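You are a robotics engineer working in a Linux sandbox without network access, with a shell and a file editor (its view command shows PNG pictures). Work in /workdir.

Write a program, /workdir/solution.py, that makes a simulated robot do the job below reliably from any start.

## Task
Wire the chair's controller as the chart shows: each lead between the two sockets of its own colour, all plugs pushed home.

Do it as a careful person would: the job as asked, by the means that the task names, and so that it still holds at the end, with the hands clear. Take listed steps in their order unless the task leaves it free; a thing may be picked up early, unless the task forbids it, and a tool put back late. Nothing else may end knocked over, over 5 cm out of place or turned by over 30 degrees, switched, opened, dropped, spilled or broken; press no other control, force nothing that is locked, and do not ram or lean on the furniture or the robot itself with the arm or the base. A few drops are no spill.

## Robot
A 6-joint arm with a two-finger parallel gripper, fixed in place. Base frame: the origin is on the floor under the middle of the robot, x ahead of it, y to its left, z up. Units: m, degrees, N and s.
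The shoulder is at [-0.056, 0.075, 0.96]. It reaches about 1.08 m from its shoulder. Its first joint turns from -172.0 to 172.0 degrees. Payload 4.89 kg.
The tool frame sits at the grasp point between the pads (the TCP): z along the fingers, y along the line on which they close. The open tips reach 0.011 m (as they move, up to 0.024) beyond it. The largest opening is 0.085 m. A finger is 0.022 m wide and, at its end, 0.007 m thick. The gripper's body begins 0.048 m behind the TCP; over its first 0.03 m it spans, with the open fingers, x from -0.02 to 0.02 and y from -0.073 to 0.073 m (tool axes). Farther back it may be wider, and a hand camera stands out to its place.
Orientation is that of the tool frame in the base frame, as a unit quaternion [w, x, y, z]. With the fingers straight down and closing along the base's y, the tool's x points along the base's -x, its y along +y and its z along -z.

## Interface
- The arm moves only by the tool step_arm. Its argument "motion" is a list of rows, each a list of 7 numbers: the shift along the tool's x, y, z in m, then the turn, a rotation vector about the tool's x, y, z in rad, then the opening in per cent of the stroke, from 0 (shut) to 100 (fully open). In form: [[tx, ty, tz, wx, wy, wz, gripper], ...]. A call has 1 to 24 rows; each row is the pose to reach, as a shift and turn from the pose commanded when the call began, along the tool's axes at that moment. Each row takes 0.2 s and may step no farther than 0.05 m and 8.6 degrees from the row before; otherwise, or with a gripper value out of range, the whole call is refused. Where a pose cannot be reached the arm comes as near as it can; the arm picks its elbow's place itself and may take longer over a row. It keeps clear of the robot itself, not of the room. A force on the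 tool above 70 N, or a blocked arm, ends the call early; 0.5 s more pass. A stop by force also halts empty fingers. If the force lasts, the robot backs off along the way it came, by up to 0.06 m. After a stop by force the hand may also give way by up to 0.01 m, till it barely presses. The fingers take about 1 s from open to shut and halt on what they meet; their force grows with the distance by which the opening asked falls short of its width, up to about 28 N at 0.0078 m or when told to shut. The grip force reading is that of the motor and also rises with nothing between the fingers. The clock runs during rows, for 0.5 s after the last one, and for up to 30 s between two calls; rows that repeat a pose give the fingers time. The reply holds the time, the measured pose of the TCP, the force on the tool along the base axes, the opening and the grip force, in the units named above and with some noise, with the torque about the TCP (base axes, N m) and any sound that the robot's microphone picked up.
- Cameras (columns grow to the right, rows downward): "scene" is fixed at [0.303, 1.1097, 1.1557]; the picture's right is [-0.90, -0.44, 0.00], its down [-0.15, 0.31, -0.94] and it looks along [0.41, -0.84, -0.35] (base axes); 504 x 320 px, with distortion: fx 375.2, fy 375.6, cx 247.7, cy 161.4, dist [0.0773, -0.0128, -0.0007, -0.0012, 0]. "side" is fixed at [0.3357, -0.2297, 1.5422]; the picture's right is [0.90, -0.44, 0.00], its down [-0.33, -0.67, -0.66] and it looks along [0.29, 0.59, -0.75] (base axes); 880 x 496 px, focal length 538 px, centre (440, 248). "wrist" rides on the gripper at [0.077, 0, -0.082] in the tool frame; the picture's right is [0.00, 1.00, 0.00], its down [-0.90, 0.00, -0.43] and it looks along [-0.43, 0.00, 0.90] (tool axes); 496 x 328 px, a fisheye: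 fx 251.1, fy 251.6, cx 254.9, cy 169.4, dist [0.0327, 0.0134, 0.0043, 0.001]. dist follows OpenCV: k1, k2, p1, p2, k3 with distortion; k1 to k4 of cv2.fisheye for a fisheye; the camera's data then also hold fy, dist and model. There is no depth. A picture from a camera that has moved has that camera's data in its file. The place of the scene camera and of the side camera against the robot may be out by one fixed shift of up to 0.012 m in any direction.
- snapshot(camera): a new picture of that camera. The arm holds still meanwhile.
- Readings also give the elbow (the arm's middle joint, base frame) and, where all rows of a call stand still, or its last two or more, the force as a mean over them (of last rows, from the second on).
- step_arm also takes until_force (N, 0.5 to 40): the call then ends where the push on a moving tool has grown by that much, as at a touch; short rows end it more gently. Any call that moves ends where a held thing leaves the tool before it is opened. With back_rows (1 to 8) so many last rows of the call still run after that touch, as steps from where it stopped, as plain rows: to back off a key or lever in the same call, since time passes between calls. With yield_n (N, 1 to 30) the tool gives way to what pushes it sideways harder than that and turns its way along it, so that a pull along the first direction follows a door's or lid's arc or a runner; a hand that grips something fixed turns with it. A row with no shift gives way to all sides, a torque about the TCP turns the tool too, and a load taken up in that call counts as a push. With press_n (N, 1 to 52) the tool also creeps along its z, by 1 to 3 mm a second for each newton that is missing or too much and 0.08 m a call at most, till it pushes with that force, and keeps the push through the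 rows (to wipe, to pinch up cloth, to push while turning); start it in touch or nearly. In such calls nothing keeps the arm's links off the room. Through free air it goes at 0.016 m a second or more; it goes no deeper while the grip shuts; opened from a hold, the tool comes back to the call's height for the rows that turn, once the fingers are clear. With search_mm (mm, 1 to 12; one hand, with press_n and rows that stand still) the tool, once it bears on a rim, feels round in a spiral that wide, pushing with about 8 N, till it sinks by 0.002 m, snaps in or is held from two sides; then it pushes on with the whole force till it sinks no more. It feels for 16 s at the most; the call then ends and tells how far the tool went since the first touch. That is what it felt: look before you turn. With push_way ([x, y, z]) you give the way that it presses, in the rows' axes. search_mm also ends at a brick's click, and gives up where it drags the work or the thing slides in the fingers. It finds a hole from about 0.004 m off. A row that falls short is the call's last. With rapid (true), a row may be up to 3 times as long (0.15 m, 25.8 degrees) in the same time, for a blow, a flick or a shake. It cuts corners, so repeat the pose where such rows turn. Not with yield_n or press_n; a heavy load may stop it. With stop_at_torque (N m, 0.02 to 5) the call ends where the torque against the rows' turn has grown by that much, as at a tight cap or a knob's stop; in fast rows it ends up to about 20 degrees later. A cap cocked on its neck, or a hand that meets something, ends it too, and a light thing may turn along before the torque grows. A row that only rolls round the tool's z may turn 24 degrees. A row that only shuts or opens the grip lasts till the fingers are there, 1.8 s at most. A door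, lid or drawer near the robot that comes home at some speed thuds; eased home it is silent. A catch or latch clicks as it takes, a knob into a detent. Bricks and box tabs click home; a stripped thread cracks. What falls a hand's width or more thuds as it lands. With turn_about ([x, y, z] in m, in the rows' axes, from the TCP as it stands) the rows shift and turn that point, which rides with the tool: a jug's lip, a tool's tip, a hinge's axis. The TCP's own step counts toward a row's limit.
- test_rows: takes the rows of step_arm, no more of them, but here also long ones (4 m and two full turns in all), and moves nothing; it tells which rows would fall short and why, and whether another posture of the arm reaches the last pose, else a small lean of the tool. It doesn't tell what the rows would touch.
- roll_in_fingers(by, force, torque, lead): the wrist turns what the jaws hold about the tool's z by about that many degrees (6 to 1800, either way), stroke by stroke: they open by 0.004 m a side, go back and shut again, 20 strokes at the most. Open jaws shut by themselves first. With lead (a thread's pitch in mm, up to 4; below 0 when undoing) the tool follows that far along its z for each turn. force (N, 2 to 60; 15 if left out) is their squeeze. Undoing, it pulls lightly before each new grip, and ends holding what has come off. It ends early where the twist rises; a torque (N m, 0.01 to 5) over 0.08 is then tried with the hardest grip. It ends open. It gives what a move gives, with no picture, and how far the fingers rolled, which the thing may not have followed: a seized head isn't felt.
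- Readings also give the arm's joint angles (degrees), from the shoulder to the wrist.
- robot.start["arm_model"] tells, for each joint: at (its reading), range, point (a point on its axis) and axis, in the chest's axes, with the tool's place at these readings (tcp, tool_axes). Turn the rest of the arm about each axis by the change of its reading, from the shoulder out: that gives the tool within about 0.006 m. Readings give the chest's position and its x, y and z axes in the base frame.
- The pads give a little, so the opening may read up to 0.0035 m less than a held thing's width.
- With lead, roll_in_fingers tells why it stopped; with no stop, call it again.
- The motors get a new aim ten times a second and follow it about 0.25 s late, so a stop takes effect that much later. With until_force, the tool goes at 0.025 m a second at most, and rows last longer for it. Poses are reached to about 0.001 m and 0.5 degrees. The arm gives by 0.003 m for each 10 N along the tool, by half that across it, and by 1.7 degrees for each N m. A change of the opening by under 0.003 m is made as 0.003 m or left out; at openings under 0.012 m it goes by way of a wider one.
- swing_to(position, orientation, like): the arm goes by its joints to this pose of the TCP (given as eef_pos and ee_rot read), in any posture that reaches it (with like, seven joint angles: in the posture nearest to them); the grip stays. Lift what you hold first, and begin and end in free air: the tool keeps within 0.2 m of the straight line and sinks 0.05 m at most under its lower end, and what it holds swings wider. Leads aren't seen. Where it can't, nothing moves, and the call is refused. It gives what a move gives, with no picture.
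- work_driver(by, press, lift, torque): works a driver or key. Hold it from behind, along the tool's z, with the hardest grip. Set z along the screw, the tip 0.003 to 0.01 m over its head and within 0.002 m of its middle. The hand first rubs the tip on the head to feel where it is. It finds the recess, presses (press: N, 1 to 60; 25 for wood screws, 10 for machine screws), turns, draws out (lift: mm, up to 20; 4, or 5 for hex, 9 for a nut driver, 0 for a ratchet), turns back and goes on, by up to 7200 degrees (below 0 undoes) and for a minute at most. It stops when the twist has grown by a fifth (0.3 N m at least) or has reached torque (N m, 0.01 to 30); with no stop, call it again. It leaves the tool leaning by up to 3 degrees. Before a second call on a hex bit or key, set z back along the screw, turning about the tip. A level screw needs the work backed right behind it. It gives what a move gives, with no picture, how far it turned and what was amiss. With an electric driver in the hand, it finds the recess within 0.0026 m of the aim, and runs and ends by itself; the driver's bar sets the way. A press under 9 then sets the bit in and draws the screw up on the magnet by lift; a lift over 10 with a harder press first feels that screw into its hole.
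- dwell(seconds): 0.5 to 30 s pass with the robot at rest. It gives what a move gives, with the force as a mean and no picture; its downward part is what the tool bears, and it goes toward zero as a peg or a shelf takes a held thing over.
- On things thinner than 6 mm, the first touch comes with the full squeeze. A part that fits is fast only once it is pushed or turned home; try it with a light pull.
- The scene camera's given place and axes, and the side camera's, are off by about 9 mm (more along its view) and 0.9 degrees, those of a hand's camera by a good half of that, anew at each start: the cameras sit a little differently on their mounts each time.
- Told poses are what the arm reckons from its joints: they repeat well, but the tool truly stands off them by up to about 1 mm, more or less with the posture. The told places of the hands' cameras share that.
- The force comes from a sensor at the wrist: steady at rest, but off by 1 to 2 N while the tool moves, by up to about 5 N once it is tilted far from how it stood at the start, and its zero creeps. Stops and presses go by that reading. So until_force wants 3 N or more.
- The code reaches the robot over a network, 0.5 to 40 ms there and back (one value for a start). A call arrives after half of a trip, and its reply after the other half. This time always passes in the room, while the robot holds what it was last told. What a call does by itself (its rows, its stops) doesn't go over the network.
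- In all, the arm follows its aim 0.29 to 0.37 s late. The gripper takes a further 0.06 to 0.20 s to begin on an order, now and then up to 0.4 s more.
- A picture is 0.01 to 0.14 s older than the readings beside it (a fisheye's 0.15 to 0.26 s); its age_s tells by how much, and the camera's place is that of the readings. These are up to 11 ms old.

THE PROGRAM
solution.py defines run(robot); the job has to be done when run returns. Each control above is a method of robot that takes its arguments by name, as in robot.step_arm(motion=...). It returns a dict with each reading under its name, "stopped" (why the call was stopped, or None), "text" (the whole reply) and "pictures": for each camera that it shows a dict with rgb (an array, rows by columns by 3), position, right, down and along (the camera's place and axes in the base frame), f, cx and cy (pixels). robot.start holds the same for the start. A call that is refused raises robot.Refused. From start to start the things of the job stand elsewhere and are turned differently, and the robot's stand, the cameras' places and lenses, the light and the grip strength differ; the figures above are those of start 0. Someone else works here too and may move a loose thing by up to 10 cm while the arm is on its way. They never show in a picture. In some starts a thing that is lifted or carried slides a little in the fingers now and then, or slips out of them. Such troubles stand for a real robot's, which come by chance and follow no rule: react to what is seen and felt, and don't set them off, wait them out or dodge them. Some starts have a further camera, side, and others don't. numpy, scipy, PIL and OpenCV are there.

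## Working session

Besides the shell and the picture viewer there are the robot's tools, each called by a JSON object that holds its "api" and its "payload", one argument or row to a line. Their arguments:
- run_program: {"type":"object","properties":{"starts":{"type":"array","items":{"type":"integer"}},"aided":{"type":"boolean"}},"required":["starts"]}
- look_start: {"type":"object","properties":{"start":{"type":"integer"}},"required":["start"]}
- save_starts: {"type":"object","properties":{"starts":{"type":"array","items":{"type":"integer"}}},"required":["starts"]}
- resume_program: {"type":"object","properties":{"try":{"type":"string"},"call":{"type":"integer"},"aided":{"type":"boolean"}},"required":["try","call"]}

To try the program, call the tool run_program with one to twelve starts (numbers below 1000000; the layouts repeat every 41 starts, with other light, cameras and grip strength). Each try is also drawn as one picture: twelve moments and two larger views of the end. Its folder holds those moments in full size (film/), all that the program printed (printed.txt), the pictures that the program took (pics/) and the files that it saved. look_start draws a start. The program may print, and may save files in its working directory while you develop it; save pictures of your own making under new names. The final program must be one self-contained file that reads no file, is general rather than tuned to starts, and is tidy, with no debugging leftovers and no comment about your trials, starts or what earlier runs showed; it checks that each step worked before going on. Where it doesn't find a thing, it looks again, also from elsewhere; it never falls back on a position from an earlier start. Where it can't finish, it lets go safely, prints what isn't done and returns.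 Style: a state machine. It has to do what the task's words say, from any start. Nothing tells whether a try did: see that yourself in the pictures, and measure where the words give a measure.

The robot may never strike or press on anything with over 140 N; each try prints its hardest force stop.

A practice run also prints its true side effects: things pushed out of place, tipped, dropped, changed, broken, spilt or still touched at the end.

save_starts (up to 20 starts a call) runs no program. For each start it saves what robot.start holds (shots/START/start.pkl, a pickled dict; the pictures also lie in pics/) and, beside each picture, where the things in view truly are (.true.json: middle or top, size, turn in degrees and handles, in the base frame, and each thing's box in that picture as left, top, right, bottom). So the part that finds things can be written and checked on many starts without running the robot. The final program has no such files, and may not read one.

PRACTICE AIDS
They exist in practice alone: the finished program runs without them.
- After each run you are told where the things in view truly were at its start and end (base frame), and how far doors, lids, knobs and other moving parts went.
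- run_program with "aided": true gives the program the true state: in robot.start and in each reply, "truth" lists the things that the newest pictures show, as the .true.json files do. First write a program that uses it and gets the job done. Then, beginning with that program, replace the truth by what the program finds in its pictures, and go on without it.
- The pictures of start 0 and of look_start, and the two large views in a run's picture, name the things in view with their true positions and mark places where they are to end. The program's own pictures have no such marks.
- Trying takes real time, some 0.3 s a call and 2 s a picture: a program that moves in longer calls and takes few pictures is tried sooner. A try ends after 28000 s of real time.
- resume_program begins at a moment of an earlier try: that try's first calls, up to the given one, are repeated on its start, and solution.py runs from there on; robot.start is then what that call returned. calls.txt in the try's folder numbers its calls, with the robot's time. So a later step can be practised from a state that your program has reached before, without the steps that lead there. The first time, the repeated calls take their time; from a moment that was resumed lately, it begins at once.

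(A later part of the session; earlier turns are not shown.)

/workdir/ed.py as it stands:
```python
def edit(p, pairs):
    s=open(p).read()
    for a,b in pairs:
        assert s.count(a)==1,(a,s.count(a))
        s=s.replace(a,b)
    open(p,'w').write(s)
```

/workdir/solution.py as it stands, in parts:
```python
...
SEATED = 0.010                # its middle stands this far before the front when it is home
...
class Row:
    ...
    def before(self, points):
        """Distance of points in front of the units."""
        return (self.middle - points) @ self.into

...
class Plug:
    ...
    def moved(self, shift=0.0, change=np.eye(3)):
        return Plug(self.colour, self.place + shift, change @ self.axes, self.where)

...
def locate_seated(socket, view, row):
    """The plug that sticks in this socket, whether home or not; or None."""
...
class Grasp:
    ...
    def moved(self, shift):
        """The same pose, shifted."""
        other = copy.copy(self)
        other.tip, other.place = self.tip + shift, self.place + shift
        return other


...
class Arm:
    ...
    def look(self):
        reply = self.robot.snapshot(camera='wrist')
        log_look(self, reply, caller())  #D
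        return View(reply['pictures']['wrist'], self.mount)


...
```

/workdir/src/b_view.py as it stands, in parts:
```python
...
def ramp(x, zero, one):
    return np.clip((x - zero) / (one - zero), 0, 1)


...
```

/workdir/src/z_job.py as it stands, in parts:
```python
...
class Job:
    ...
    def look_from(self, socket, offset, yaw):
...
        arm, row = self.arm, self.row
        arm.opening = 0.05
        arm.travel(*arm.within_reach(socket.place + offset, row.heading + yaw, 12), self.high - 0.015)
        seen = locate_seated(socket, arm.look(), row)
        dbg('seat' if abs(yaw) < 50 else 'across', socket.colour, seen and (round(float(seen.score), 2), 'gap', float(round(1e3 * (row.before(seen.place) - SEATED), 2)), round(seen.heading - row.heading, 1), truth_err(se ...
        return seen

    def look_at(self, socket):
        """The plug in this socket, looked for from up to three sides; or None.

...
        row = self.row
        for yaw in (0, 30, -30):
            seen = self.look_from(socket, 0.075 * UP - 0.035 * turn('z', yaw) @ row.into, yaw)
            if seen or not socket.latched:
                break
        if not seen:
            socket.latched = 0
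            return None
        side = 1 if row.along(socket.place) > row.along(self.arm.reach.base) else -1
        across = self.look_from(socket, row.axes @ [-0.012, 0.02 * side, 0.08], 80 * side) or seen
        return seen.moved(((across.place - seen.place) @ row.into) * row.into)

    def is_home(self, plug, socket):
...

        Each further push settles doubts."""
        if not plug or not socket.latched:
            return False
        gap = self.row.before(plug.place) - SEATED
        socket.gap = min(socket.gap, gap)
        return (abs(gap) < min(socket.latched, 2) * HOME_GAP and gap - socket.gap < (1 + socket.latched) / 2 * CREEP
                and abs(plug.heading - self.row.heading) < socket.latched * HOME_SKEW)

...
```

View /workdir/tmp/a.png

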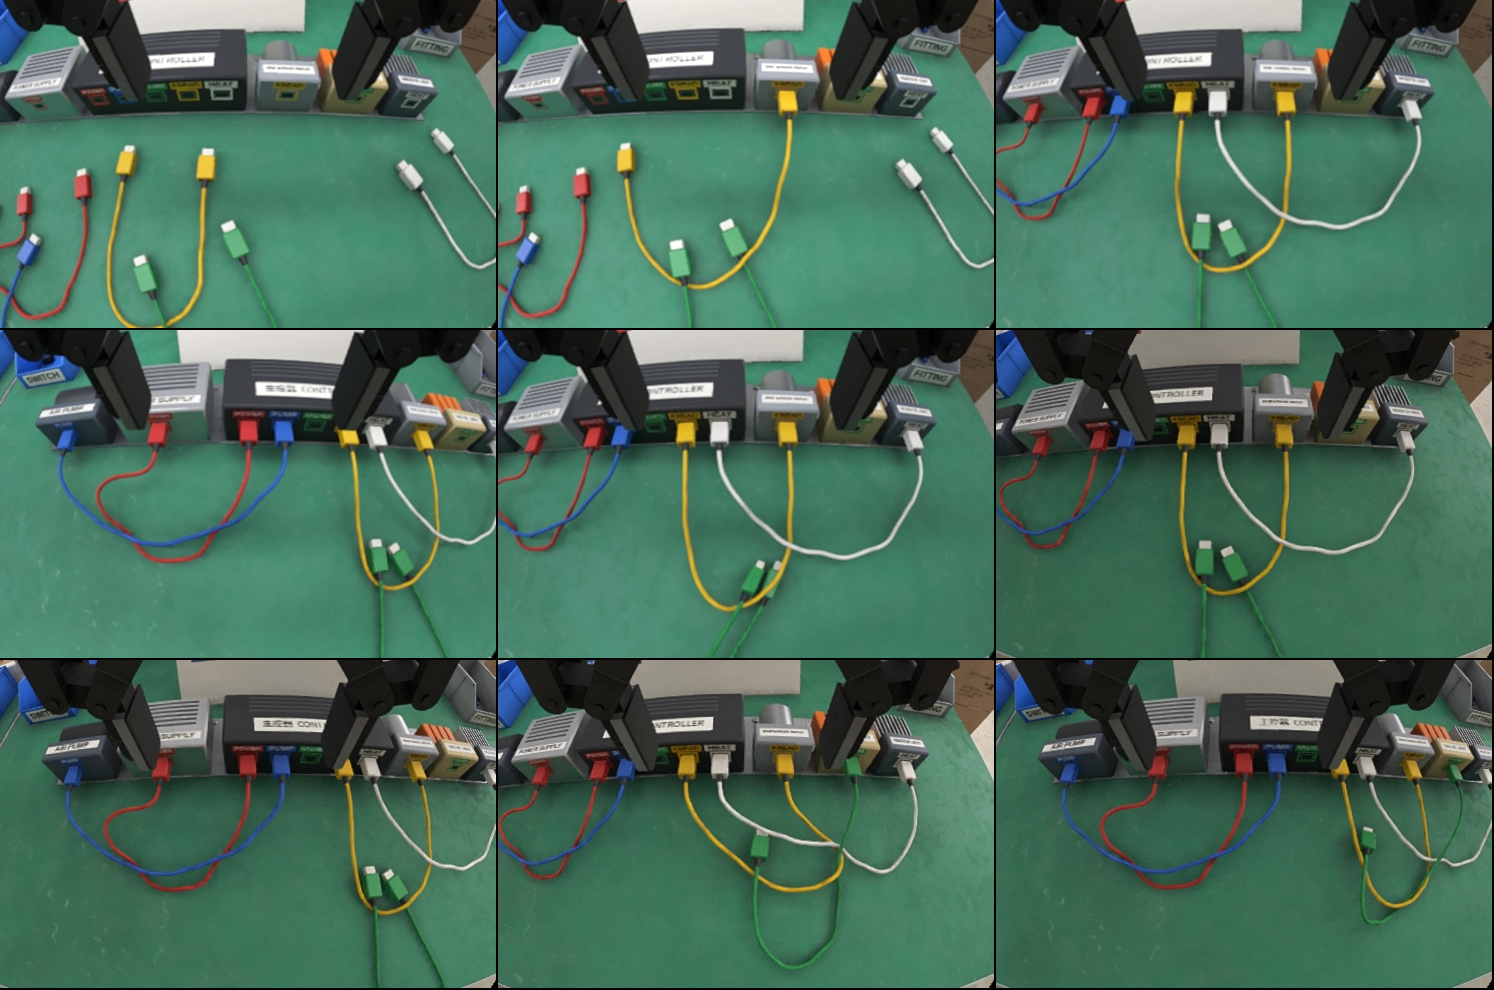

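```bash
cd /workdir && python3 - <<'EOF'
from ed import edit
edit('src/z_job.py',[("""        return seen.moved(((across.place - seen.place) @ row.into) * row.into)
""","""        socket.gap = min(socket.gap, row.before(across.place) - SEATED)
        return seen.moved(((across.place - seen.place) @ row.into) * row.into)
"""),("""        socket.gap = min(socket.gap, gap)
""","")])
EOF
python3 build.py final; awk 'length>120' solution.py; python3 lint.py; grep -n 'dbg\|peek\|truth\|#D\|log(' solution.py; diff tmp/solution_042.py solution.py; cp solution.py tmp/solution_047.py; cp -r src tmp/src_047
```

```text
unused top []
View [] []
Socket [] []
Row [] []
Plug [] []
Grasp [] []
Hold [] []
Scene [] []
Reach [] []
Arm [] []
Job [] []
undefined set()
103:    logs = np.log((cv2.GaussianBlur(image, (0, 0), 0.7) + 3) / (bench + 3).astype(np.float32))
39a40
> CREEP = 0.0007                # a change of the gap that it can tell
105a107,108
>     green = ramp(v, -0.07, -0.17) * ramp(u, 0.2, 0.03) * ramp(light, -1.7, -1.3)
>     glare = ramp(u - v, 0.08, 0.15) * ramp(u, 0.42, 0.32) * ramp(v, 0.04, -0.01) * ramp(light, -0.1, 0.05)
109c112
<             'green': ramp(v, -0.07, -0.17) * ramp(u, 0.2, 0.03) * ramp(light, -1.7, -1.3),
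---
>             'green': green,
111a115
>             'glossy green': np.maximum(green, glare),
241a246,250
>         self.gap = np.inf     # the least gap that was seen since the last of them
> 
>     def pushed(self):
>         self.latched += 1
>         self.gap = np.inf
472a482,483
>         if self.where == 'held' and self.colour == 'green':
>             return 'glossy green', 'white', 'black'
627c638,639
<     seen = slid if slid.score > stayed.score + 0.03 else stayed
---
>     end_on = unit(expected.place - view.place) @ expected.axes[:, 0] > 0.88  # then the outline tells less
>     seen = slid if slid.score > stayed.score + (0.1 if end_on else 0.03) else stayed
1474c1486
<         arm = self.arm
---
>         arm, first = self.arm, self.gap
1482,1483c1494,1498
<         home = arm.snapped or self.socket.latched or (self.pushes > 2 and self.gap < HOME_GAP)
<         return self.release if home or self.slant else self.withdraw
---
>         if arm.snapped or self.socket.latched or self.slant or (self.pushes > 2 and self.gap < HOME_GAP):
>             return self.release
>         if self.gap < 0:                # all the way without a snap: the fingers slid along the plug
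>             self.hold.offset -= (first - self.gap) * self.hold.axes[:, 0]
>         return self.withdraw
1518c1533
<         self.socket.latched += 1
---
>         self.socket.pushed()
1522,1523c1537,1538
<     def look_at(self, socket):
<         """The plug in this socket, looked for from up to three sides; or None."""
---
>     def look_from(self, socket, offset, yaw):
>         """The plug in this socket as seen with the hand so far off it and so turned; or None."""
1525a1541,1549
>         arm.travel(*arm.within_reach(socket.place + offset, row.heading + yaw, 12), self.high - 0.015)
>         seen = locate_seated(socket, arm.look(), row)
>         return seen
> 
>     def look_at(self, socket):
>         """The plug in this socket, looked for from up to three sides; or None.
> 
>         Its gap is taken from a view across it, for from behind a sag looks like a gap."""
>         row = self.row
1527,1529c1551
<             place = socket.place - 0.035 * turn('z', yaw) @ row.into + 0.075 * UP
<             arm.travel(*arm.within_reach(place, row.heading + yaw, 12), self.high - 0.015)
<             seen = locate_seated(socket, arm.look(), row)
---
>             seen = self.look_from(socket, 0.075 * UP - 0.035 * turn('z', yaw) @ row.into, yaw)
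1534c1556,1560
<         return seen
---
>             return None
>         side = 1 if row.along(socket.place) > row.along(self.arm.reach.base) else -1
>         across = self.look_from(socket, row.axes @ [-0.012, 0.02 * side, 0.08], 80 * side) or seen
>         socket.gap = min(socket.gap, row.before(across.place) - SEATED)
>         return seen.moved(((across.place - seen.place) @ row.into) * row.into)
1537c1563
<         """A plug is home if it was pushed till it latched and shows neither gap nor skew.
---
>         """A plug is home if it was pushed till it latched, has not crept out since and shows neither gap nor skew.
1542c1568,1569
<         return (abs(self.row.before(plug.place) - SEATED) < min(socket.latched, 2) * HOME_GAP
---
>         gap = self.row.before(plug.place) - SEATED
>         return (abs(gap) < min(socket.latched, 2) * HOME_GAP and gap - socket.gap < (1 + socket.latched) / 2 * CREEP
1588c1615
<             self.socket.latched += 1
---
>             self.socket.pushed()
```

```bash
cd /workdir && python3 - <<'EOF'
from ed import edit
edit('src/z_job.py',[("""        seen = locate_seated(socket, arm.look(), row)
""","""        seen = locate_seated(socket, arm.look(), row)  #D
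"""),("""socket.place[1].round(3))  #D
        return seen
""","""socket.place[1].round(3))  #D
        return seen  #D
        return locate_seated(socket, arm.look(), row)
""")])
edit('src/b_view.py',[("    green = ramp(v","    vivid = ramp(v"),("'green': green,","'green': vivid,"),("np.maximum(green, glare)","np.maximum(vivid, glare)")])
EOF
python3 build.py final; awk 'length>120' solution.py; python3 lint.py | tail -1; grep -n 'dbg\|peek\|truth\|#D' solution.py; sed -n 1537,1572p solution.py; cp solution.py tmp/solution_047.py; rm -r tmp/src_047; cp -r src tmp/src_047
```

```text
undefined set()
    def look_from(self, socket, offset, yaw):
        """The plug in this socket as seen with the hand so far off it and so turned; or None."""
        arm, row = self.arm, self.row
        arm.opening = 0.05
        arm.travel(*arm.within_reach(socket.place + offset, row.heading + yaw, 12), self.high - 0.015)
        return locate_seated(socket, arm.look(), row)

    def look_at(self, socket):
        """The plug in this socket, looked for from up to three sides; or None.

        Its gap is taken from a view across it, for from behind a sag looks like a gap."""
        row = self.row
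        for yaw in (0, 30, -30):
            seen = self.look_from(socket, 0.075 * UP - 0.035 * turn('z', yaw) @ row.into, yaw)
            if seen or not socket.latched:
                break
        if not seen:
            socket.latched = 0
            return None
        side = 1 if row.along(socket.place) > row.along(self.arm.reach.base) else -1
        across = self.look_from(socket, row.axes @ [-0.012, 0.02 * side, 0.08], 80 * side) or seen
        socket.gap = min(socket.gap, row.before(across.place) - SEATED)
        return seen.moved(((across.place - seen.place) @ row.into) * row.into)

    def is_home(self, plug, socket):
        """A plug is home if it was pushed till it latched, has not crept out since and shows neither gap nor skew.

        Each further push settles doubts."""
        if not plug or not socket.latched:
            return False
        gap = self.row.before(plug.place) - SEATED
        return (abs(gap) < min(socket.latched, 2) * HOME_GAP and gap - socket.gap < (1 + socket.latched) / 2 * CREEP
                and abs(plug.heading - self.row.heading) < socket.latched * HOME_SKEW)

    def inspect(self):
        """See whether the plug is home; one that sticks out is gripped again."""
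```

{"api": "run_program", "payload": {
  "starts": [500,501,502,503,504,505,506,507,508,509,510,511]
}}

```text
start 500: the program ran to its end; ended at 622 s after 403 calls; force stops 0; side effects: none; picture: runs/047_start500/film.png
truly, at the start (base frame, m): red lead middle [0.494, 0.44, 0.743]; red plug middle [0.601, 0.361, 0.747], turned -104.0 degrees; red plug middle [0.625, 0.462, 0.747], turned -104.0 degrees; blue lead middle [0.599, 0.531, 0.743]; blue plug middle [0.707, 0.443, 0.747], turned -97.0 degrees; blue plug middle [0.72, 0.546, 0.747], turned -97.0 degrees; yellow lead middle [0.571, 0.234, 0.743]; yellow plug middle [0.673, 0.311, 0.747], turned -72.0 degrees; yellow plug middle [0.705, 0.212, 0.747], turned -72.0 degrees; green lead middle [0.488, 0.07, 0.743]; green plug middle [0.582, 0.164, 0.747], turned -68.0 degrees; green plug middle [0.621, 0.067, 0.747], turned -68.0 degrees; white lead middle [0.595, -0.176, 0.743]; white plug middle [0.689, -0.082, 0.747], turned -68.0 degrees; white plug middle [0.727, -0.179, 0.747], turned -69.0 degrees
truly, at the end (base frame, m): red lead middle [0.63, 0.386, 0.762]; red plug middle [0.75, 0.334, 0.782], turned -90.0 degrees; red plug middle [0.75, 0.445, 0.782], turned -90.0 degrees; blue lead middle [0.655, 0.447, 0.768]; blue plug middle [0.75, 0.292, 0.782], turned -91.0 degrees; blue plug middle [0.75, 0.585, 0.782], turned -88.0 degrees; yellow lead middle [0.631, 0.152, 0.762]; yellow plug middle [0.75, 0.208, 0.782], turned -90.0 degrees; yellow plug middle [0.75, 0.085, 0.782], turned -90.0 degrees; green lead middle [0.645, 0.122, 0.766]; green plug middle [0.75, 0.25, 0.782], turned -89.0 degrees; green plug middle [0.75, -0.008, 0.782], turned -91.0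 degrees; white lead middle [0.646, 0.034, 0.769]; white plug middle [0.75, 0.166, 0.782], turned -90.0 degrees; white plug middle [0.75, -0.1, 0.782], turned -90.0 degrees; limit switch middle [0.956, 0.752, 0.753], turned -90.0 degrees
All leads are wired.

start 501: the program ran to its end; ended at 625 s after 395 calls; force stops 0; side effects: none; picture: runs/047_start501/film.png
truly, at the start (base frame, m): red lead middle [0.572, 0.415, 0.745]; red plug middle [0.702, 0.429, 0.747], turned -61.0 degrees; red plug middle [0.655, 0.521, 0.747], turned -57.0 degrees; blue lead middle [0.542, 0.708, 0.743]; blue plug middle [0.606, 0.592, 0.747], turned -128.0 degrees; blue plug middle [0.67, 0.673, 0.747], turned -128.0 degrees; yellow lead middle [0.599, 0.315, 0.744]; yellow plug middle [0.73, 0.331, 0.747], turned -104.0 degrees; yellow plug middle [0.702, 0.232, 0.747], turned -107.0 degrees; green lead middle [0.614, 0.14, 0.744]; green plug middle [0.746, 0.187, 0.747], turned -104.0 degrees; green plug middle [0.721, 0.086, 0.747], turned -104.0 degrees; white lead middle [0.519, 0.018, 0.743]; white plug middle [0.61, 0.115, 0.747], turned -66.0 degrees; white plug middle [0.651, 0.018, 0.747], turned -67.0 degrees
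truly, at the end (base frame, m): red lead middle [0.697, 0.397, 0.763]; red plug middle [0.8, 0.384, 0.782], turned -90.0 degrees; red plug middle [0.8, 0.495, 0.782], turned -90.0 degrees; blue lead middle [0.704, 0.489, 0.77]; blue plug middle [0.8, 0.342, 0.782], turned -90.0 degrees; blue plug middle [0.8, 0.635, 0.782], turned -90.0 degrees; yellow lead middle [0.696, 0.238, 0.762]; yellow plug middle [0.8, 0.258, 0.782], turned -91.0 degrees; yellow plug middle [0.8, 0.135, 0.782], turned -90.0 degrees; green lead middle [0.699, 0.162, 0.763]; green plug middle [0.8, 0.3, 0.782], turned -90.0 degrees; green plug middle [0.8, 0.042, 0.782], turned -90.0 degrees; white lead middle [0.697, 0.084, 0.766]; white plug middle [0.8, 0.216, 0.782], turned -90.0 degrees; white plug middle [0.8, -0.05, 0.782], turned -90.0 degrees; limit switch middle [1.006, 0.802, 0.753], turned -90.0 degrees
All leads are wired.

start 502: the program ran to its end; ended at 624 s after 392 calls; force stops 0; side effects: none; picture: runs/047_start502/film.png
truly, at the start (base frame, m): red lead middle [0.61, 0.423, 0.743]; red plug middle [0.74, 0.399, 0.747], turned -78.0 degrees; red plug middle [0.718, 0.5, 0.747], turned -78.0 degrees; blue lead middle [0.589, 0.685, 0.743]; blue plug middle [0.671, 0.58, 0.747], turned -119.0 degrees; blue plug middle [0.721, 0.671, 0.747], turned -119.0 degrees; yellow lead middle [0.679, 0.352, 0.747]; yellow plug middle [0.766, 0.449, 0.747], turned -62.0 degrees; yellow plug middle [0.814, 0.357, 0.747], turned -62.0 degrees; green lead middle [0.574, 0.3, 0.743]; green plug middle [0.705, 0.277, 0.747], turned -123.0 degrees; green plug middle [0.648, 0.19, 0.747], turned -123.0 degrees; white lead middle [0.667, 0.079, 0.743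]; white plug middle [0.799, 0.09, 0.747], turned -108.0 degrees; white plug middle [0.766, -0.009, 0.747], turned -108.0 degrees
truly, at the end (base frame, m): red lead middle [0.73, 0.437, 0.761]; red plug middle [0.85, 0.384, 0.782], turned -90.0 degrees; red plug middle [0.85, 0.495, 0.782], turned -90.0 degrees; blue lead middle [0.754, 0.489, 0.771]; blue plug middle [0.85, 0.342, 0.782], turned -90.0 degrees; blue plug middle [0.85, 0.635, 0.782], turned -90.0 degrees; yellow lead middle [0.731, 0.201, 0.763]; yellow plug middle [0.85, 0.258, 0.782], turned -90.0 degrees; yellow plug middle [0.85, 0.135, 0.782], turned -90.0 degrees; green lead middle [0.746, 0.172, 0.762]; green plug middle [0.85, 0.3, 0.782], turned -90.0 degrees; green plug middle [0.85, 0.042, 0.782], turned -90.0 degrees; white lead middle [0.749, 0.084, 0.761]; white plug middle [0.85, 0.216, 0.782], turned -90.0 degrees; white plug middle [0.85, -0.05, 0.782], turned -90.0 degrees; limit switch middle [1.143, 0.758, 0.753], turned -92.0 degrees
All leads are wired.

start 503: the program ran to its end; ended at 626 s after 394 calls; force stops 0; side effects: none; picture: runs/047_start503/film.png
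truly, at the start (base frame, m): red lead middle [0.569, 0.302, 0.743]; red plug middle [0.693, 0.257, 0.747], turned -87.0 degrees; red plug middle [0.688, 0.36, 0.747], turned -87.0 degrees; blue lead middle [0.509, 0.642, 0.743]; blue plug middle [0.605, 0.55, 0.747], turned -111.0 degrees; blue plug middle [0.642, 0.647, 0.747], turned -111.0 degrees; yellow lead middle [0.572, 0.244, 0.744]; yellow plug middle [0.692, 0.299, 0.747], turned -89.0 degrees; yellow plug middle [0.695, 0.195, 0.747], turned -89.0 degrees; green lead middle [0.547, 0.096, 0.743]; green plug middle [0.677, 0.121, 0.747], turned -102.0 degrees; green plug middle [0.655, 0.02, 0.747], turned -102.0 degrees; white lead middle [0.562, -0.046, 0.743]; white plug middle [0.693, -0.067, 0.747], turned -122.0 degrees; white plug middle [0.638, -0.155, 0.747], turned -122.0 degrees
truly, at the end (base frame, m): red lead middle [0.63, 0.392, 0.761]; red plug middle [0.75, 0.334, 0.782], turned -90.0 degrees; red plug middle [0.75, 0.445, 0.782], turned -90.0 degrees; blue lead middle [0.654, 0.438, 0.771]; blue plug middle [0.75, 0.292, 0.782], turned -90.0 degrees; blue plug middle [0.75, 0.585, 0.782], turned -90.0 degrees; yellow lead middle [0.631, 0.146, 0.761]; yellow plug middle [0.75, 0.208, 0.782], turned -90.0 degrees; yellow plug middle [0.75, 0.085, 0.782], turned -90.0 degrees; green lead middle [0.646, 0.122, 0.765]; green plug middle [0.75, 0.25, 0.782], turned -90.0 degrees; green plug middle [0.75, -0.008, 0.782], turned -90.0 degrees; white lead middle [0.647, 0.034, 0.768]; white plug middle [0.75, 0.166, 0.782], turned -90.0 degrees; white plug middle [0.75, -0.1, 0.782], turned -90.0 degrees; limit switch middle [1.043, 0.708, 0.753], turned -92.0 degrees
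All leads are wired.

start 504: the program ran to its end; ended at 621 s after 389 calls; force stops 0; side effects: none; picture: runs/047_start504/film.png
truly, at the start (base frame, m): red lead middle [0.471, 0.396, 0.744]; red plug middle [0.602, 0.399, 0.747], turned -68.0 degrees; red plug middle [0.561, 0.499, 0.747], turned -61.0 degrees; blue lead middle [0.484, 0.494, 0.743]; blue plug middle [0.615, 0.459, 0.747], turned -81.0 degrees; blue plug middle [0.595, 0.561, 0.747], turned -81.0 degrees; yellow lead middle [0.463, 0.291, 0.745]; yellow plug middle [0.584, 0.337, 0.747], turned -93.0 degrees; yellow plug middle [0.586, 0.239, 0.747], turned -93.0 degrees; green lead middle [0.466, 0.193, 0.745]; green plug middle [0.568, 0.284, 0.747], turned -69.0 degrees; green plug middle [0.595, 0.184, 0.747], turned -72.0 degrees; white lead middle [0.505, -0.087, 0.743]; white plug middle [0.618, -0.018, 0.747], turned -82.0 degrees; white plug middle [0.633, -0.121, 0.747], turned -82.0 degrees
truly, at the end (base frame, m): red lead middle [0.58, 0.442, 0.762]; red plug middle [0.7, 0.384, 0.782], turned -90.0 degrees; red plug middle [0.7, 0.495, 0.782], turned -90.0 degrees; blue lead middle [0.605, 0.488, 0.768]; blue plug middle [0.7, 0.342, 0.782], turned -90.0 degrees; blue plug middle [0.7, 0.635, 0.782], turned -90.0 degrees; yellow lead middle [0.587, 0.176, 0.761]; yellow plug middle [0.7, 0.258, 0.782], turned -90.0 degrees; yellow plug middle [0.7, 0.135, 0.782], turned -90.0 degrees; green lead middle [0.597, 0.171, 0.762]; green plug middle [0.7, 0.3, 0.782], turned -90.0 degrees; green plug middle [0.7, 0.042, 0.782], turned -90.0 degrees; white lead middle [0.597, 0.084, 0.765]; white plug middle [0.7, 0.216, 0.782], turned -90.0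 degrees; white plug middle [0.7, -0.05, 0.782], turned -90.0 degrees; limit switch middle [0.906, 0.802, 0.753], turned -90.0 degrees
All leads are wired.

start 505: the program ran to its end; ended at 607 s after 388 calls; force stops 0; side effects: none; picture: runs/047_start505/film.png
truly, at the start (base frame, m): red lead middle [0.652, 0.442, 0.743]; red plug middle [0.759, 0.364, 0.747], turned -103.0 degrees; red plug middle [0.783, 0.465, 0.747], turned -103.0 degrees; blue lead middle [0.648, 0.658, 0.743]; blue plug middle [0.719, 0.546, 0.747], turned -124.0 degrees; blue plug middle [0.778, 0.632, 0.747], turned -124.0 degrees; yellow lead middle [0.637, 0.3, 0.743]; yellow plug middle [0.769, 0.308, 0.747], turned -110.0 degrees; yellow plug middle [0.734, 0.21, 0.747], turned -110.0 degrees; green lead middle [0.688, 0.041, 0.743]; green plug middle [0.791, 0.124, 0.747], turned -75.0 degrees; green plug middle [0.819, 0.023, 0.747], turned -75.0 degrees; white lead middle [0.66, -0.168, 0.743]; white plug middle [0.761, -0.082, 0.747], turned -73.0 degrees; white plug middle [0.792, -0.181, 0.747], turned -73.0 degrees
truly, at the end (base frame, m): red lead middle [0.73, 0.388, 0.761]; red plug middle [0.85, 0.334, 0.782], turned -90.0 degrees; red plug middle [0.85, 0.446, 0.782], turned -90.0 degrees; blue lead middle [0.754, 0.439, 0.77]; blue plug middle [0.85, 0.293, 0.782], turned -90.0 degrees; blue plug middle [0.85, 0.586, 0.782], turned -90.0 degrees; yellow lead middle [0.731, 0.148, 0.76]; yellow plug middle [0.85, 0.209, 0.782], turned -90.0 degrees; yellow plug middle [0.85, 0.086, 0.782], turned -90.0 degrees; green lead middle [0.746, 0.122, 0.764]; green plug middle [0.85, 0.251, 0.782], turned -90.0 degrees; green plug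 middle [0.85, -0.008, 0.782], turned -90.0 degrees; white lead middle [0.747, 0.034, 0.767]; white plug middle [0.85, 0.166, 0.782], turned -90.0 degrees; white plug middle [0.85, -0.1, 0.782], turned -90.0 degrees; limit switch middle [1.056, 0.752, 0.753], turned -90.0 degrees
All leads are wired.

start 506: the program ran to its end; ended at 616 s after 389 calls; force stops 0; side effects: none; picture: runs/047_start506/film.png
truly, at the start (base frame, m): red lead middle [0.504, 0.381, 0.743]; red plug middle [0.61, 0.301, 0.747], turned -104.0 degrees; red plug middle [0.635, 0.402, 0.747], turned -104.0 degrees; blue lead middle [0.505, 0.564, 0.743]; blue plug middle [0.633, 0.53, 0.747], turned -82.0 degrees; blue plug middle [0.618, 0.633, 0.747], turned -82.0 degrees; yellow lead middle [0.467, 0.143, 0.745]; yellow plug middle [0.555, 0.243, 0.747], turned -65.0 degrees; yellow plug middle [0.6, 0.149, 0.747], turned -64.0 degrees; green lead middle [0.546, 0.131, 0.743]; green plug middle [0.665, 0.188, 0.747], turned -88.0 degrees; green plug middle [0.67, 0.084, 0.747], turned -89.0 degrees; white lead middle [0.42, 0.028, 0.743]; white plug middle [0.555, 0.029, 0.747], turned -108.0 degrees; white plug middle [0.511, -0.065, 0.747], turned -114.0 degrees
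truly, at the end (base frame, m): red lead middle [0.58, 0.338, 0.762]; red plug middle [0.7, 0.284, 0.782], turned -90.0 degrees; red plug middle [0.7, 0.395, 0.782], turned -90.0 degrees; blue lead middle [0.604, 0.389, 0.771]; blue plug middle [0.7, 0.242, 0.782], turned -90.0 degrees; blue plug middle [0.7, 0.535, 0.782], turned -90.0 degrees; yellow lead middle [0.581, 0.095, 0.762]; yellow plug middle [0.7, 0.158, 0.782], turned -90.0 degrees; yellow plug middle [0.7, 0.035, 0.782], turned -90.0 degrees; green lead middle [0.597, 0.073, 0.76]; green plug middle [0.7, 0.2, 0.782], turned -90.0 degrees; green plug middle [0.7, -0.058, 0.782], turned -90.0 degrees; white lead middle [0.598, -0.016, 0.764]; white plug middle [0.7, 0.116, 0.782], turned -90.0 degrees; white plug middle [0.7, -0.15, 0.782], turned -90.0 degrees; parts bin middle [0.98, 0.7, 0.782], turned -92.0 degrees
All leads are wired.

start 507: the program ran to its end; ended at 688 s after 437 calls; force stops 0; side effects: none; picture: runs/047_start507/film.png
truly, at the start (base frame, m): red lead middle [0.536, 0.362, 0.743]; red plug middle [0.653, 0.299, 0.747], turned -95.0 degrees; red plug middle [0.662, 0.403, 0.747], turned -95.0 degrees; blue lead middle [0.573, 0.512, 0.743]; blue plug middle [0.687, 0.446, 0.747], turned -97.0 degrees; blue plug middle [0.7, 0.549, 0.747], turned -97.0 degrees; yellow lead middle [0.609, 0.192, 0.745]; yellow plug middle [0.713, 0.277, 0.747], turned -66.0 degrees; yellow plug middle [0.736, 0.187, 0.747], turned -73.0 degrees; green lead middle [0.632, 0.092, 0.743]; green plug middle [0.762, 0.089, 0.747], turned -115.0 degrees; green plug middle [0.723, -0.006, 0.747], turned -112.0 degrees; white lead middle [0.515, 0.003, 0.743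]; white plug middle [0.638, 0.054, 0.747], turned -88.0 degrees; white plug middle [0.635, -0.051, 0.747], turned -92.0 degrees
truly, at the end (base frame, m): red lead middle [0.68, 0.338, 0.761]; red plug middle [0.8, 0.284, 0.782], turned -90.0 degrees; red plug middle [0.8, 0.395, 0.782], turned -90.0 degrees; blue lead middle [0.704, 0.388, 0.771]; blue plug middle [0.8, 0.242, 0.782], turned -90.0 degrees; blue plug middle [0.8, 0.535, 0.782], turned -90.0 degrees; yellow lead middle [0.681, 0.095, 0.761]; yellow plug middle [0.8, 0.158, 0.782], turned -90.0 degrees; yellow plug middle [0.8, 0.035, 0.782], turned -90.0 degrees; green lead middle [0.701, 0.058, 0.765]; green plug middle [0.8, 0.2, 0.782], turned -90.0 degrees; green plug middle [0.8, -0.058, 0.782], turned -90.0 degrees; white lead middle [0.699, -0.007, 0.763]; white plug middle [0.8, 0.116, 0.782], turned -90.0 degrees; white plug middle [0.8, -0.15, 0.782], turned -91.0 degrees; limit switch middle [1.006, 0.702, 0.753], turned -90.0 degrees
A white plug may have come loose.
A white plug is not home.
All leads are wired.

start 508: the program ran to its end; ended at 606 s after 386 calls; force stops 0; side effects: none; picture: runs/047_start508/film.png
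truly, at the start (base frame, m): red lead middle [0.526, 0.429, 0.743]; red plug middle [0.629, 0.345, 0.747], turned -107.0 degrees; red plug middle [0.658, 0.444, 0.747], turned -107.0 degrees; blue lead middle [0.535, 0.61, 0.743]; blue plug middle [0.665, 0.588, 0.747], turned -77.0 degrees; blue plug middle [0.641, 0.689, 0.747], turned -77.0 degrees; yellow lead middle [0.537, 0.187, 0.743]; yellow plug middle [0.623, 0.192, 0.747], turned -79.0 degrees; yellow plug middle [0.643, 0.09, 0.747], turned -79.0 degrees; green lead middle [0.432, 0.059, 0.743]; green plug middle [0.515, 0.163, 0.747], turned -62.0 degrees; green plug middle [0.564, 0.072, 0.747], turned -62.0 degrees; white lead middle [0.504, -0.047, 0.743]; white plug middle [0.624, 0.009, 0.747], turned -88.0 degrees; white plug middle [0.628, -0.095, 0.747], turned -88.0 degrees
truly, at the end (base frame, m): red lead middle [0.58, 0.387, 0.761]; red plug middle [0.7, 0.334, 0.782], turned -90.0 degrees; red plug middle [0.7, 0.445, 0.782], turned -90.0 degrees; blue lead middle [0.604, 0.439, 0.771]; blue plug middle [0.7, 0.292, 0.782], turned -90.0 degrees; blue plug middle [0.7, 0.585, 0.782], turned -90.0 degrees; yellow lead middle [0.609, 0.201, 0.763]; yellow plug middle [0.7, 0.208, 0.782], turned -90.0 degrees; yellow plug middle [0.7, 0.085, 0.782], turned -90.0 degrees; green lead middle [0.597, 0.125, 0.761]; green plug middle [0.7, 0.25, 0.782], turned -89.0 degrees; green plug middle [0.7, -0.008, 0.782], turned -91.0 degrees; white lead middle [0.598, 0.034, 0.763]; white plug middle [0.7, 0.166, 0.782], turned -90.0 degrees; white plug middle [0.7, -0.1, 0.782], turned -91.0 degrees; parts bin middle [0.98, 0.75, 0.782], turned -92.0 degrees
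All leads are wired.

start 509: the program ran to its end; ended at 624 s after 389 calls; force stops 0; side effects: none; picture: runs/047_start509/film.png
truly, at the start (base frame, m): red lead middle [0.611, 0.427, 0.744]; red plug middle [0.738, 0.382, 0.747], turned -88.0 degrees; red plug middle [0.729, 0.487, 0.747], turned -88.0 degrees; blue lead middle [0.585, 0.662, 0.743]; blue plug middle [0.668, 0.559, 0.747], turned -118.0 degrees; blue plug middle [0.717, 0.651, 0.747], turned -118.0 degrees; yellow lead middle [0.613, 0.406, 0.743]; yellow plug middle [0.748, 0.434, 0.747], turned -102.0 degrees; yellow plug middle [0.717, 0.334, 0.747], turned -99.0 degrees; green lead middle [0.537, 0.137, 0.743]; green plug middle [0.634, 0.227, 0.747], turned -70.0 degrees; green plug middle [0.67, 0.13, 0.747], turned -72.0 degrees; white lead middle [0.622, 0.04, 0.743]; white plug middle [0.753, 0.062, 0.747], turned -104.0 degrees; white plug middle [0.728, -0.039, 0.747], turned -104.0 degrees
truly, at the end (base frame, m): red lead middle [0.68, 0.392, 0.761]; red plug middle [0.8, 0.334, 0.782], turned -90.0 degrees; red plug middle [0.8, 0.445, 0.782], turned -90.0 degrees; blue lead middle [0.704, 0.439, 0.77]; blue plug middle [0.8, 0.292, 0.782], turned -90.0 degrees; blue plug middle [0.8, 0.585, 0.782], turned -90.0 degrees; yellow lead middle [0.681, 0.149, 0.761]; yellow plug middle [0.8, 0.208, 0.782], turned -90.0 degrees; yellow plug middle [0.8, 0.085, 0.782], turned -90.0 degrees; green lead middle [0.697, 0.122, 0.76]; green plug middle [0.8, 0.25, 0.782], turned -90.0 degrees; green plug middle [0.8, -0.008, 0.782], turned -90.0 degrees; white lead middle [0.699, 0.034, 0.761]; white plug middle [0.8, 0.166, 0.782], turned -90.0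 degrees; white plug middle [0.8, -0.1, 0.782], turned -91.0 degrees; limit switch middle [1.006, 0.752, 0.753], turned -90.0 degrees
All leads are wired.

start 510: the program ran to its end; ended at 819 s after 523 calls; force stops 0; side effects: none; picture: runs/047_start510/film.png
truly, at the start (base frame, m): red lead middle [0.595, 0.319, 0.743]; red plug middle [0.709, 0.247, 0.747], turned -98.0 degrees; red plug middle [0.723, 0.35, 0.747], turned -98.0 degrees; blue lead middle [0.637, 0.592, 0.743]; blue plug middle [0.738, 0.507, 0.747], turned -107.0 degrees; blue plug middle [0.769, 0.606, 0.747], turned -107.0 degrees; yellow lead middle [0.582, 0.229, 0.745]; yellow plug middle [0.687, 0.304, 0.747], turned -83.0 degrees; yellow plug middle [0.717, 0.196, 0.747], turned -80.0 degrees; green lead middle [0.569, 0.092, 0.746]; green plug middle [0.618, 0.225, 0.747], turned -38.0 degrees; green plug middle [0.673, 0.146, 0.748], turned -32.0 degrees; white lead middle [0.573, 0.049, 0.743]; white plug middle [0.705, 0.068, 0.747], turned -104.0 degrees; white plug middle [0.677, -0.031, 0.747], turned -105.0 degrees
truly, at the end (base frame, m): red lead middle [0.68, 0.387, 0.761]; red plug middle [0.8, 0.335, 0.782], turned -90.0 degrees; red plug middle [0.8, 0.445, 0.782], turned -90.0 degrees; blue lead middle [0.704, 0.439, 0.771]; blue plug middle [0.8, 0.293, 0.782], turned -90.0 degrees; blue plug middle [0.8, 0.585, 0.782], turned -90.0 degrees; yellow lead middle [0.692, 0.116, 0.762]; yellow plug middle [0.8, 0.209, 0.782], turned -90.0 degrees; yellow plug middle [0.8, 0.086, 0.782], turned -90.0 degrees; green lead middle [0.696, 0.123, 0.763]; green plug middle [0.8, 0.25, 0.782], turned -90.0 degrees; green plug middle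 [0.8, -0.007, 0.782], turned -91.0 degrees; white lead middle [0.698, 0.033, 0.761]; white plug middle [0.8, 0.166, 0.782], turned -89.0 degrees; white plug middle [0.8, -0.1, 0.782], turned -91.0 degrees; parts bin middle [1.08, 0.75, 0.782], turned -92.0 degrees
A green plug is not where it was seen.
A green plug is not where it was seen.
A green plug lay awkwardly and had to be moved by its cord.
A green plug was put down, to be taken afresh.
A yellow plug may have come loose.
A yellow plug is not home.
All leads are wired.

start 511: the program ran to its end; ended at 684 s after 442 calls; force stops 0; side effects: none; picture: runs/047_start511/film.png
truly, at the start (base frame, m): red lead middle [0.679, 0.467, 0.743]; red plug middle [0.805, 0.426, 0.747], turned -85.0 degrees; red plug middle [0.797, 0.529, 0.747], turned -85.0 degrees; blue lead middle [0.526, 0.506, 0.74]; blue plug middle [0.656, 0.477, 0.747], turned -80.0 degrees; blue plug middle [0.636, 0.58, 0.747], turned -80.0 degrees; yellow lead middle [0.632, 0.298, 0.743]; yellow plug middle [0.755, 0.347, 0.747], turned -92.0 degrees; yellow plug middle [0.752, 0.243, 0.747], turned -92.0 degrees; green lead middle [0.691, 0.137, 0.743]; green plug middle [0.814, 0.187, 0.747], turned -91.0 degrees; green plug middle [0.812, 0.083, 0.747], turned -91.0 degrees; white lead middle [0.591, 0.021, 0.744]; white plug middle [0.691, 0.107, 0.747], turned -71.0 degrees; white plug middle [0.723, 0.011, 0.747], turned -71.0 degrees
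truly, at the end (base frame, m): red lead middle [0.73, 0.436, 0.761]; red plug middle [0.85, 0.384, 0.782], turned -90.0 degrees; red plug middle [0.85, 0.495, 0.782], turned -90.0 degrees; blue lead middle [0.754, 0.489, 0.771]; blue plug middle [0.85, 0.342, 0.782], turned -90.0 degrees; blue plug middle [0.85, 0.635, 0.782], turned -90.0 degrees; yellow lead middle [0.731, 0.196, 0.763]; yellow plug middle [0.85, 0.258, 0.782], turned -90.0 degrees; yellow plug middle [0.85, 0.135, 0.782], turned -90.0 degrees; green lead middle [0.745, 0.172, 0.765]; green plug middle [0.85, 0.3, 0.782], turned -89.0 degrees; green plug middle [0.85, 0.042, 0.782], turned -90.0 degrees; white lead middle [0.749, 0.084, 0.761]; white plug middle [0.85, 0.216, 0.782], turned -90.0 degrees; white plug middle [0.85, -0.05, 0.782], turned -90.0 degrees; limit switch middle [1.056, 0.802, 0.753], turned -90.0 degrees
A white plug has left the fingers.
All leads are wired.
```

```bash
cd /workdir && cmp solution.py tmp/solution_047.py && echo same && wc -l solution.py && python3 lint.py 2>&1 | tail -5; ls
```

```text
same
1655 solution.py
Scene [] []
Reach [] []
Arm [] []
Job [] []
undefined set()
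ba1.py
build.py
devlib.py
ed.py
exp.sh
ins.sh
lib.py
lint.py
mkres.py
pics
rep.sh
runs
shots
solution.py
src
start0
stress.py
stress2.py
t1.py
t10.py
t11.py
t12.py
t13.py
t14.py
t15.py
t16.py
t17.py
t18.py
t19.py
t2.py
t20.py
t21.py
t22.py
t23.py
t24.py
t25.py
t26.py
t27.py
t28.py
t29.py
t3.py
t30.py
t31.py
t32.py
t33.py
t34.py
t35.py
t36.py
t37.py
t4.py
t5.py
t6.py
t7.py
t8.py
t8b.py
t9.py
tmp
tools_sheet.py
```

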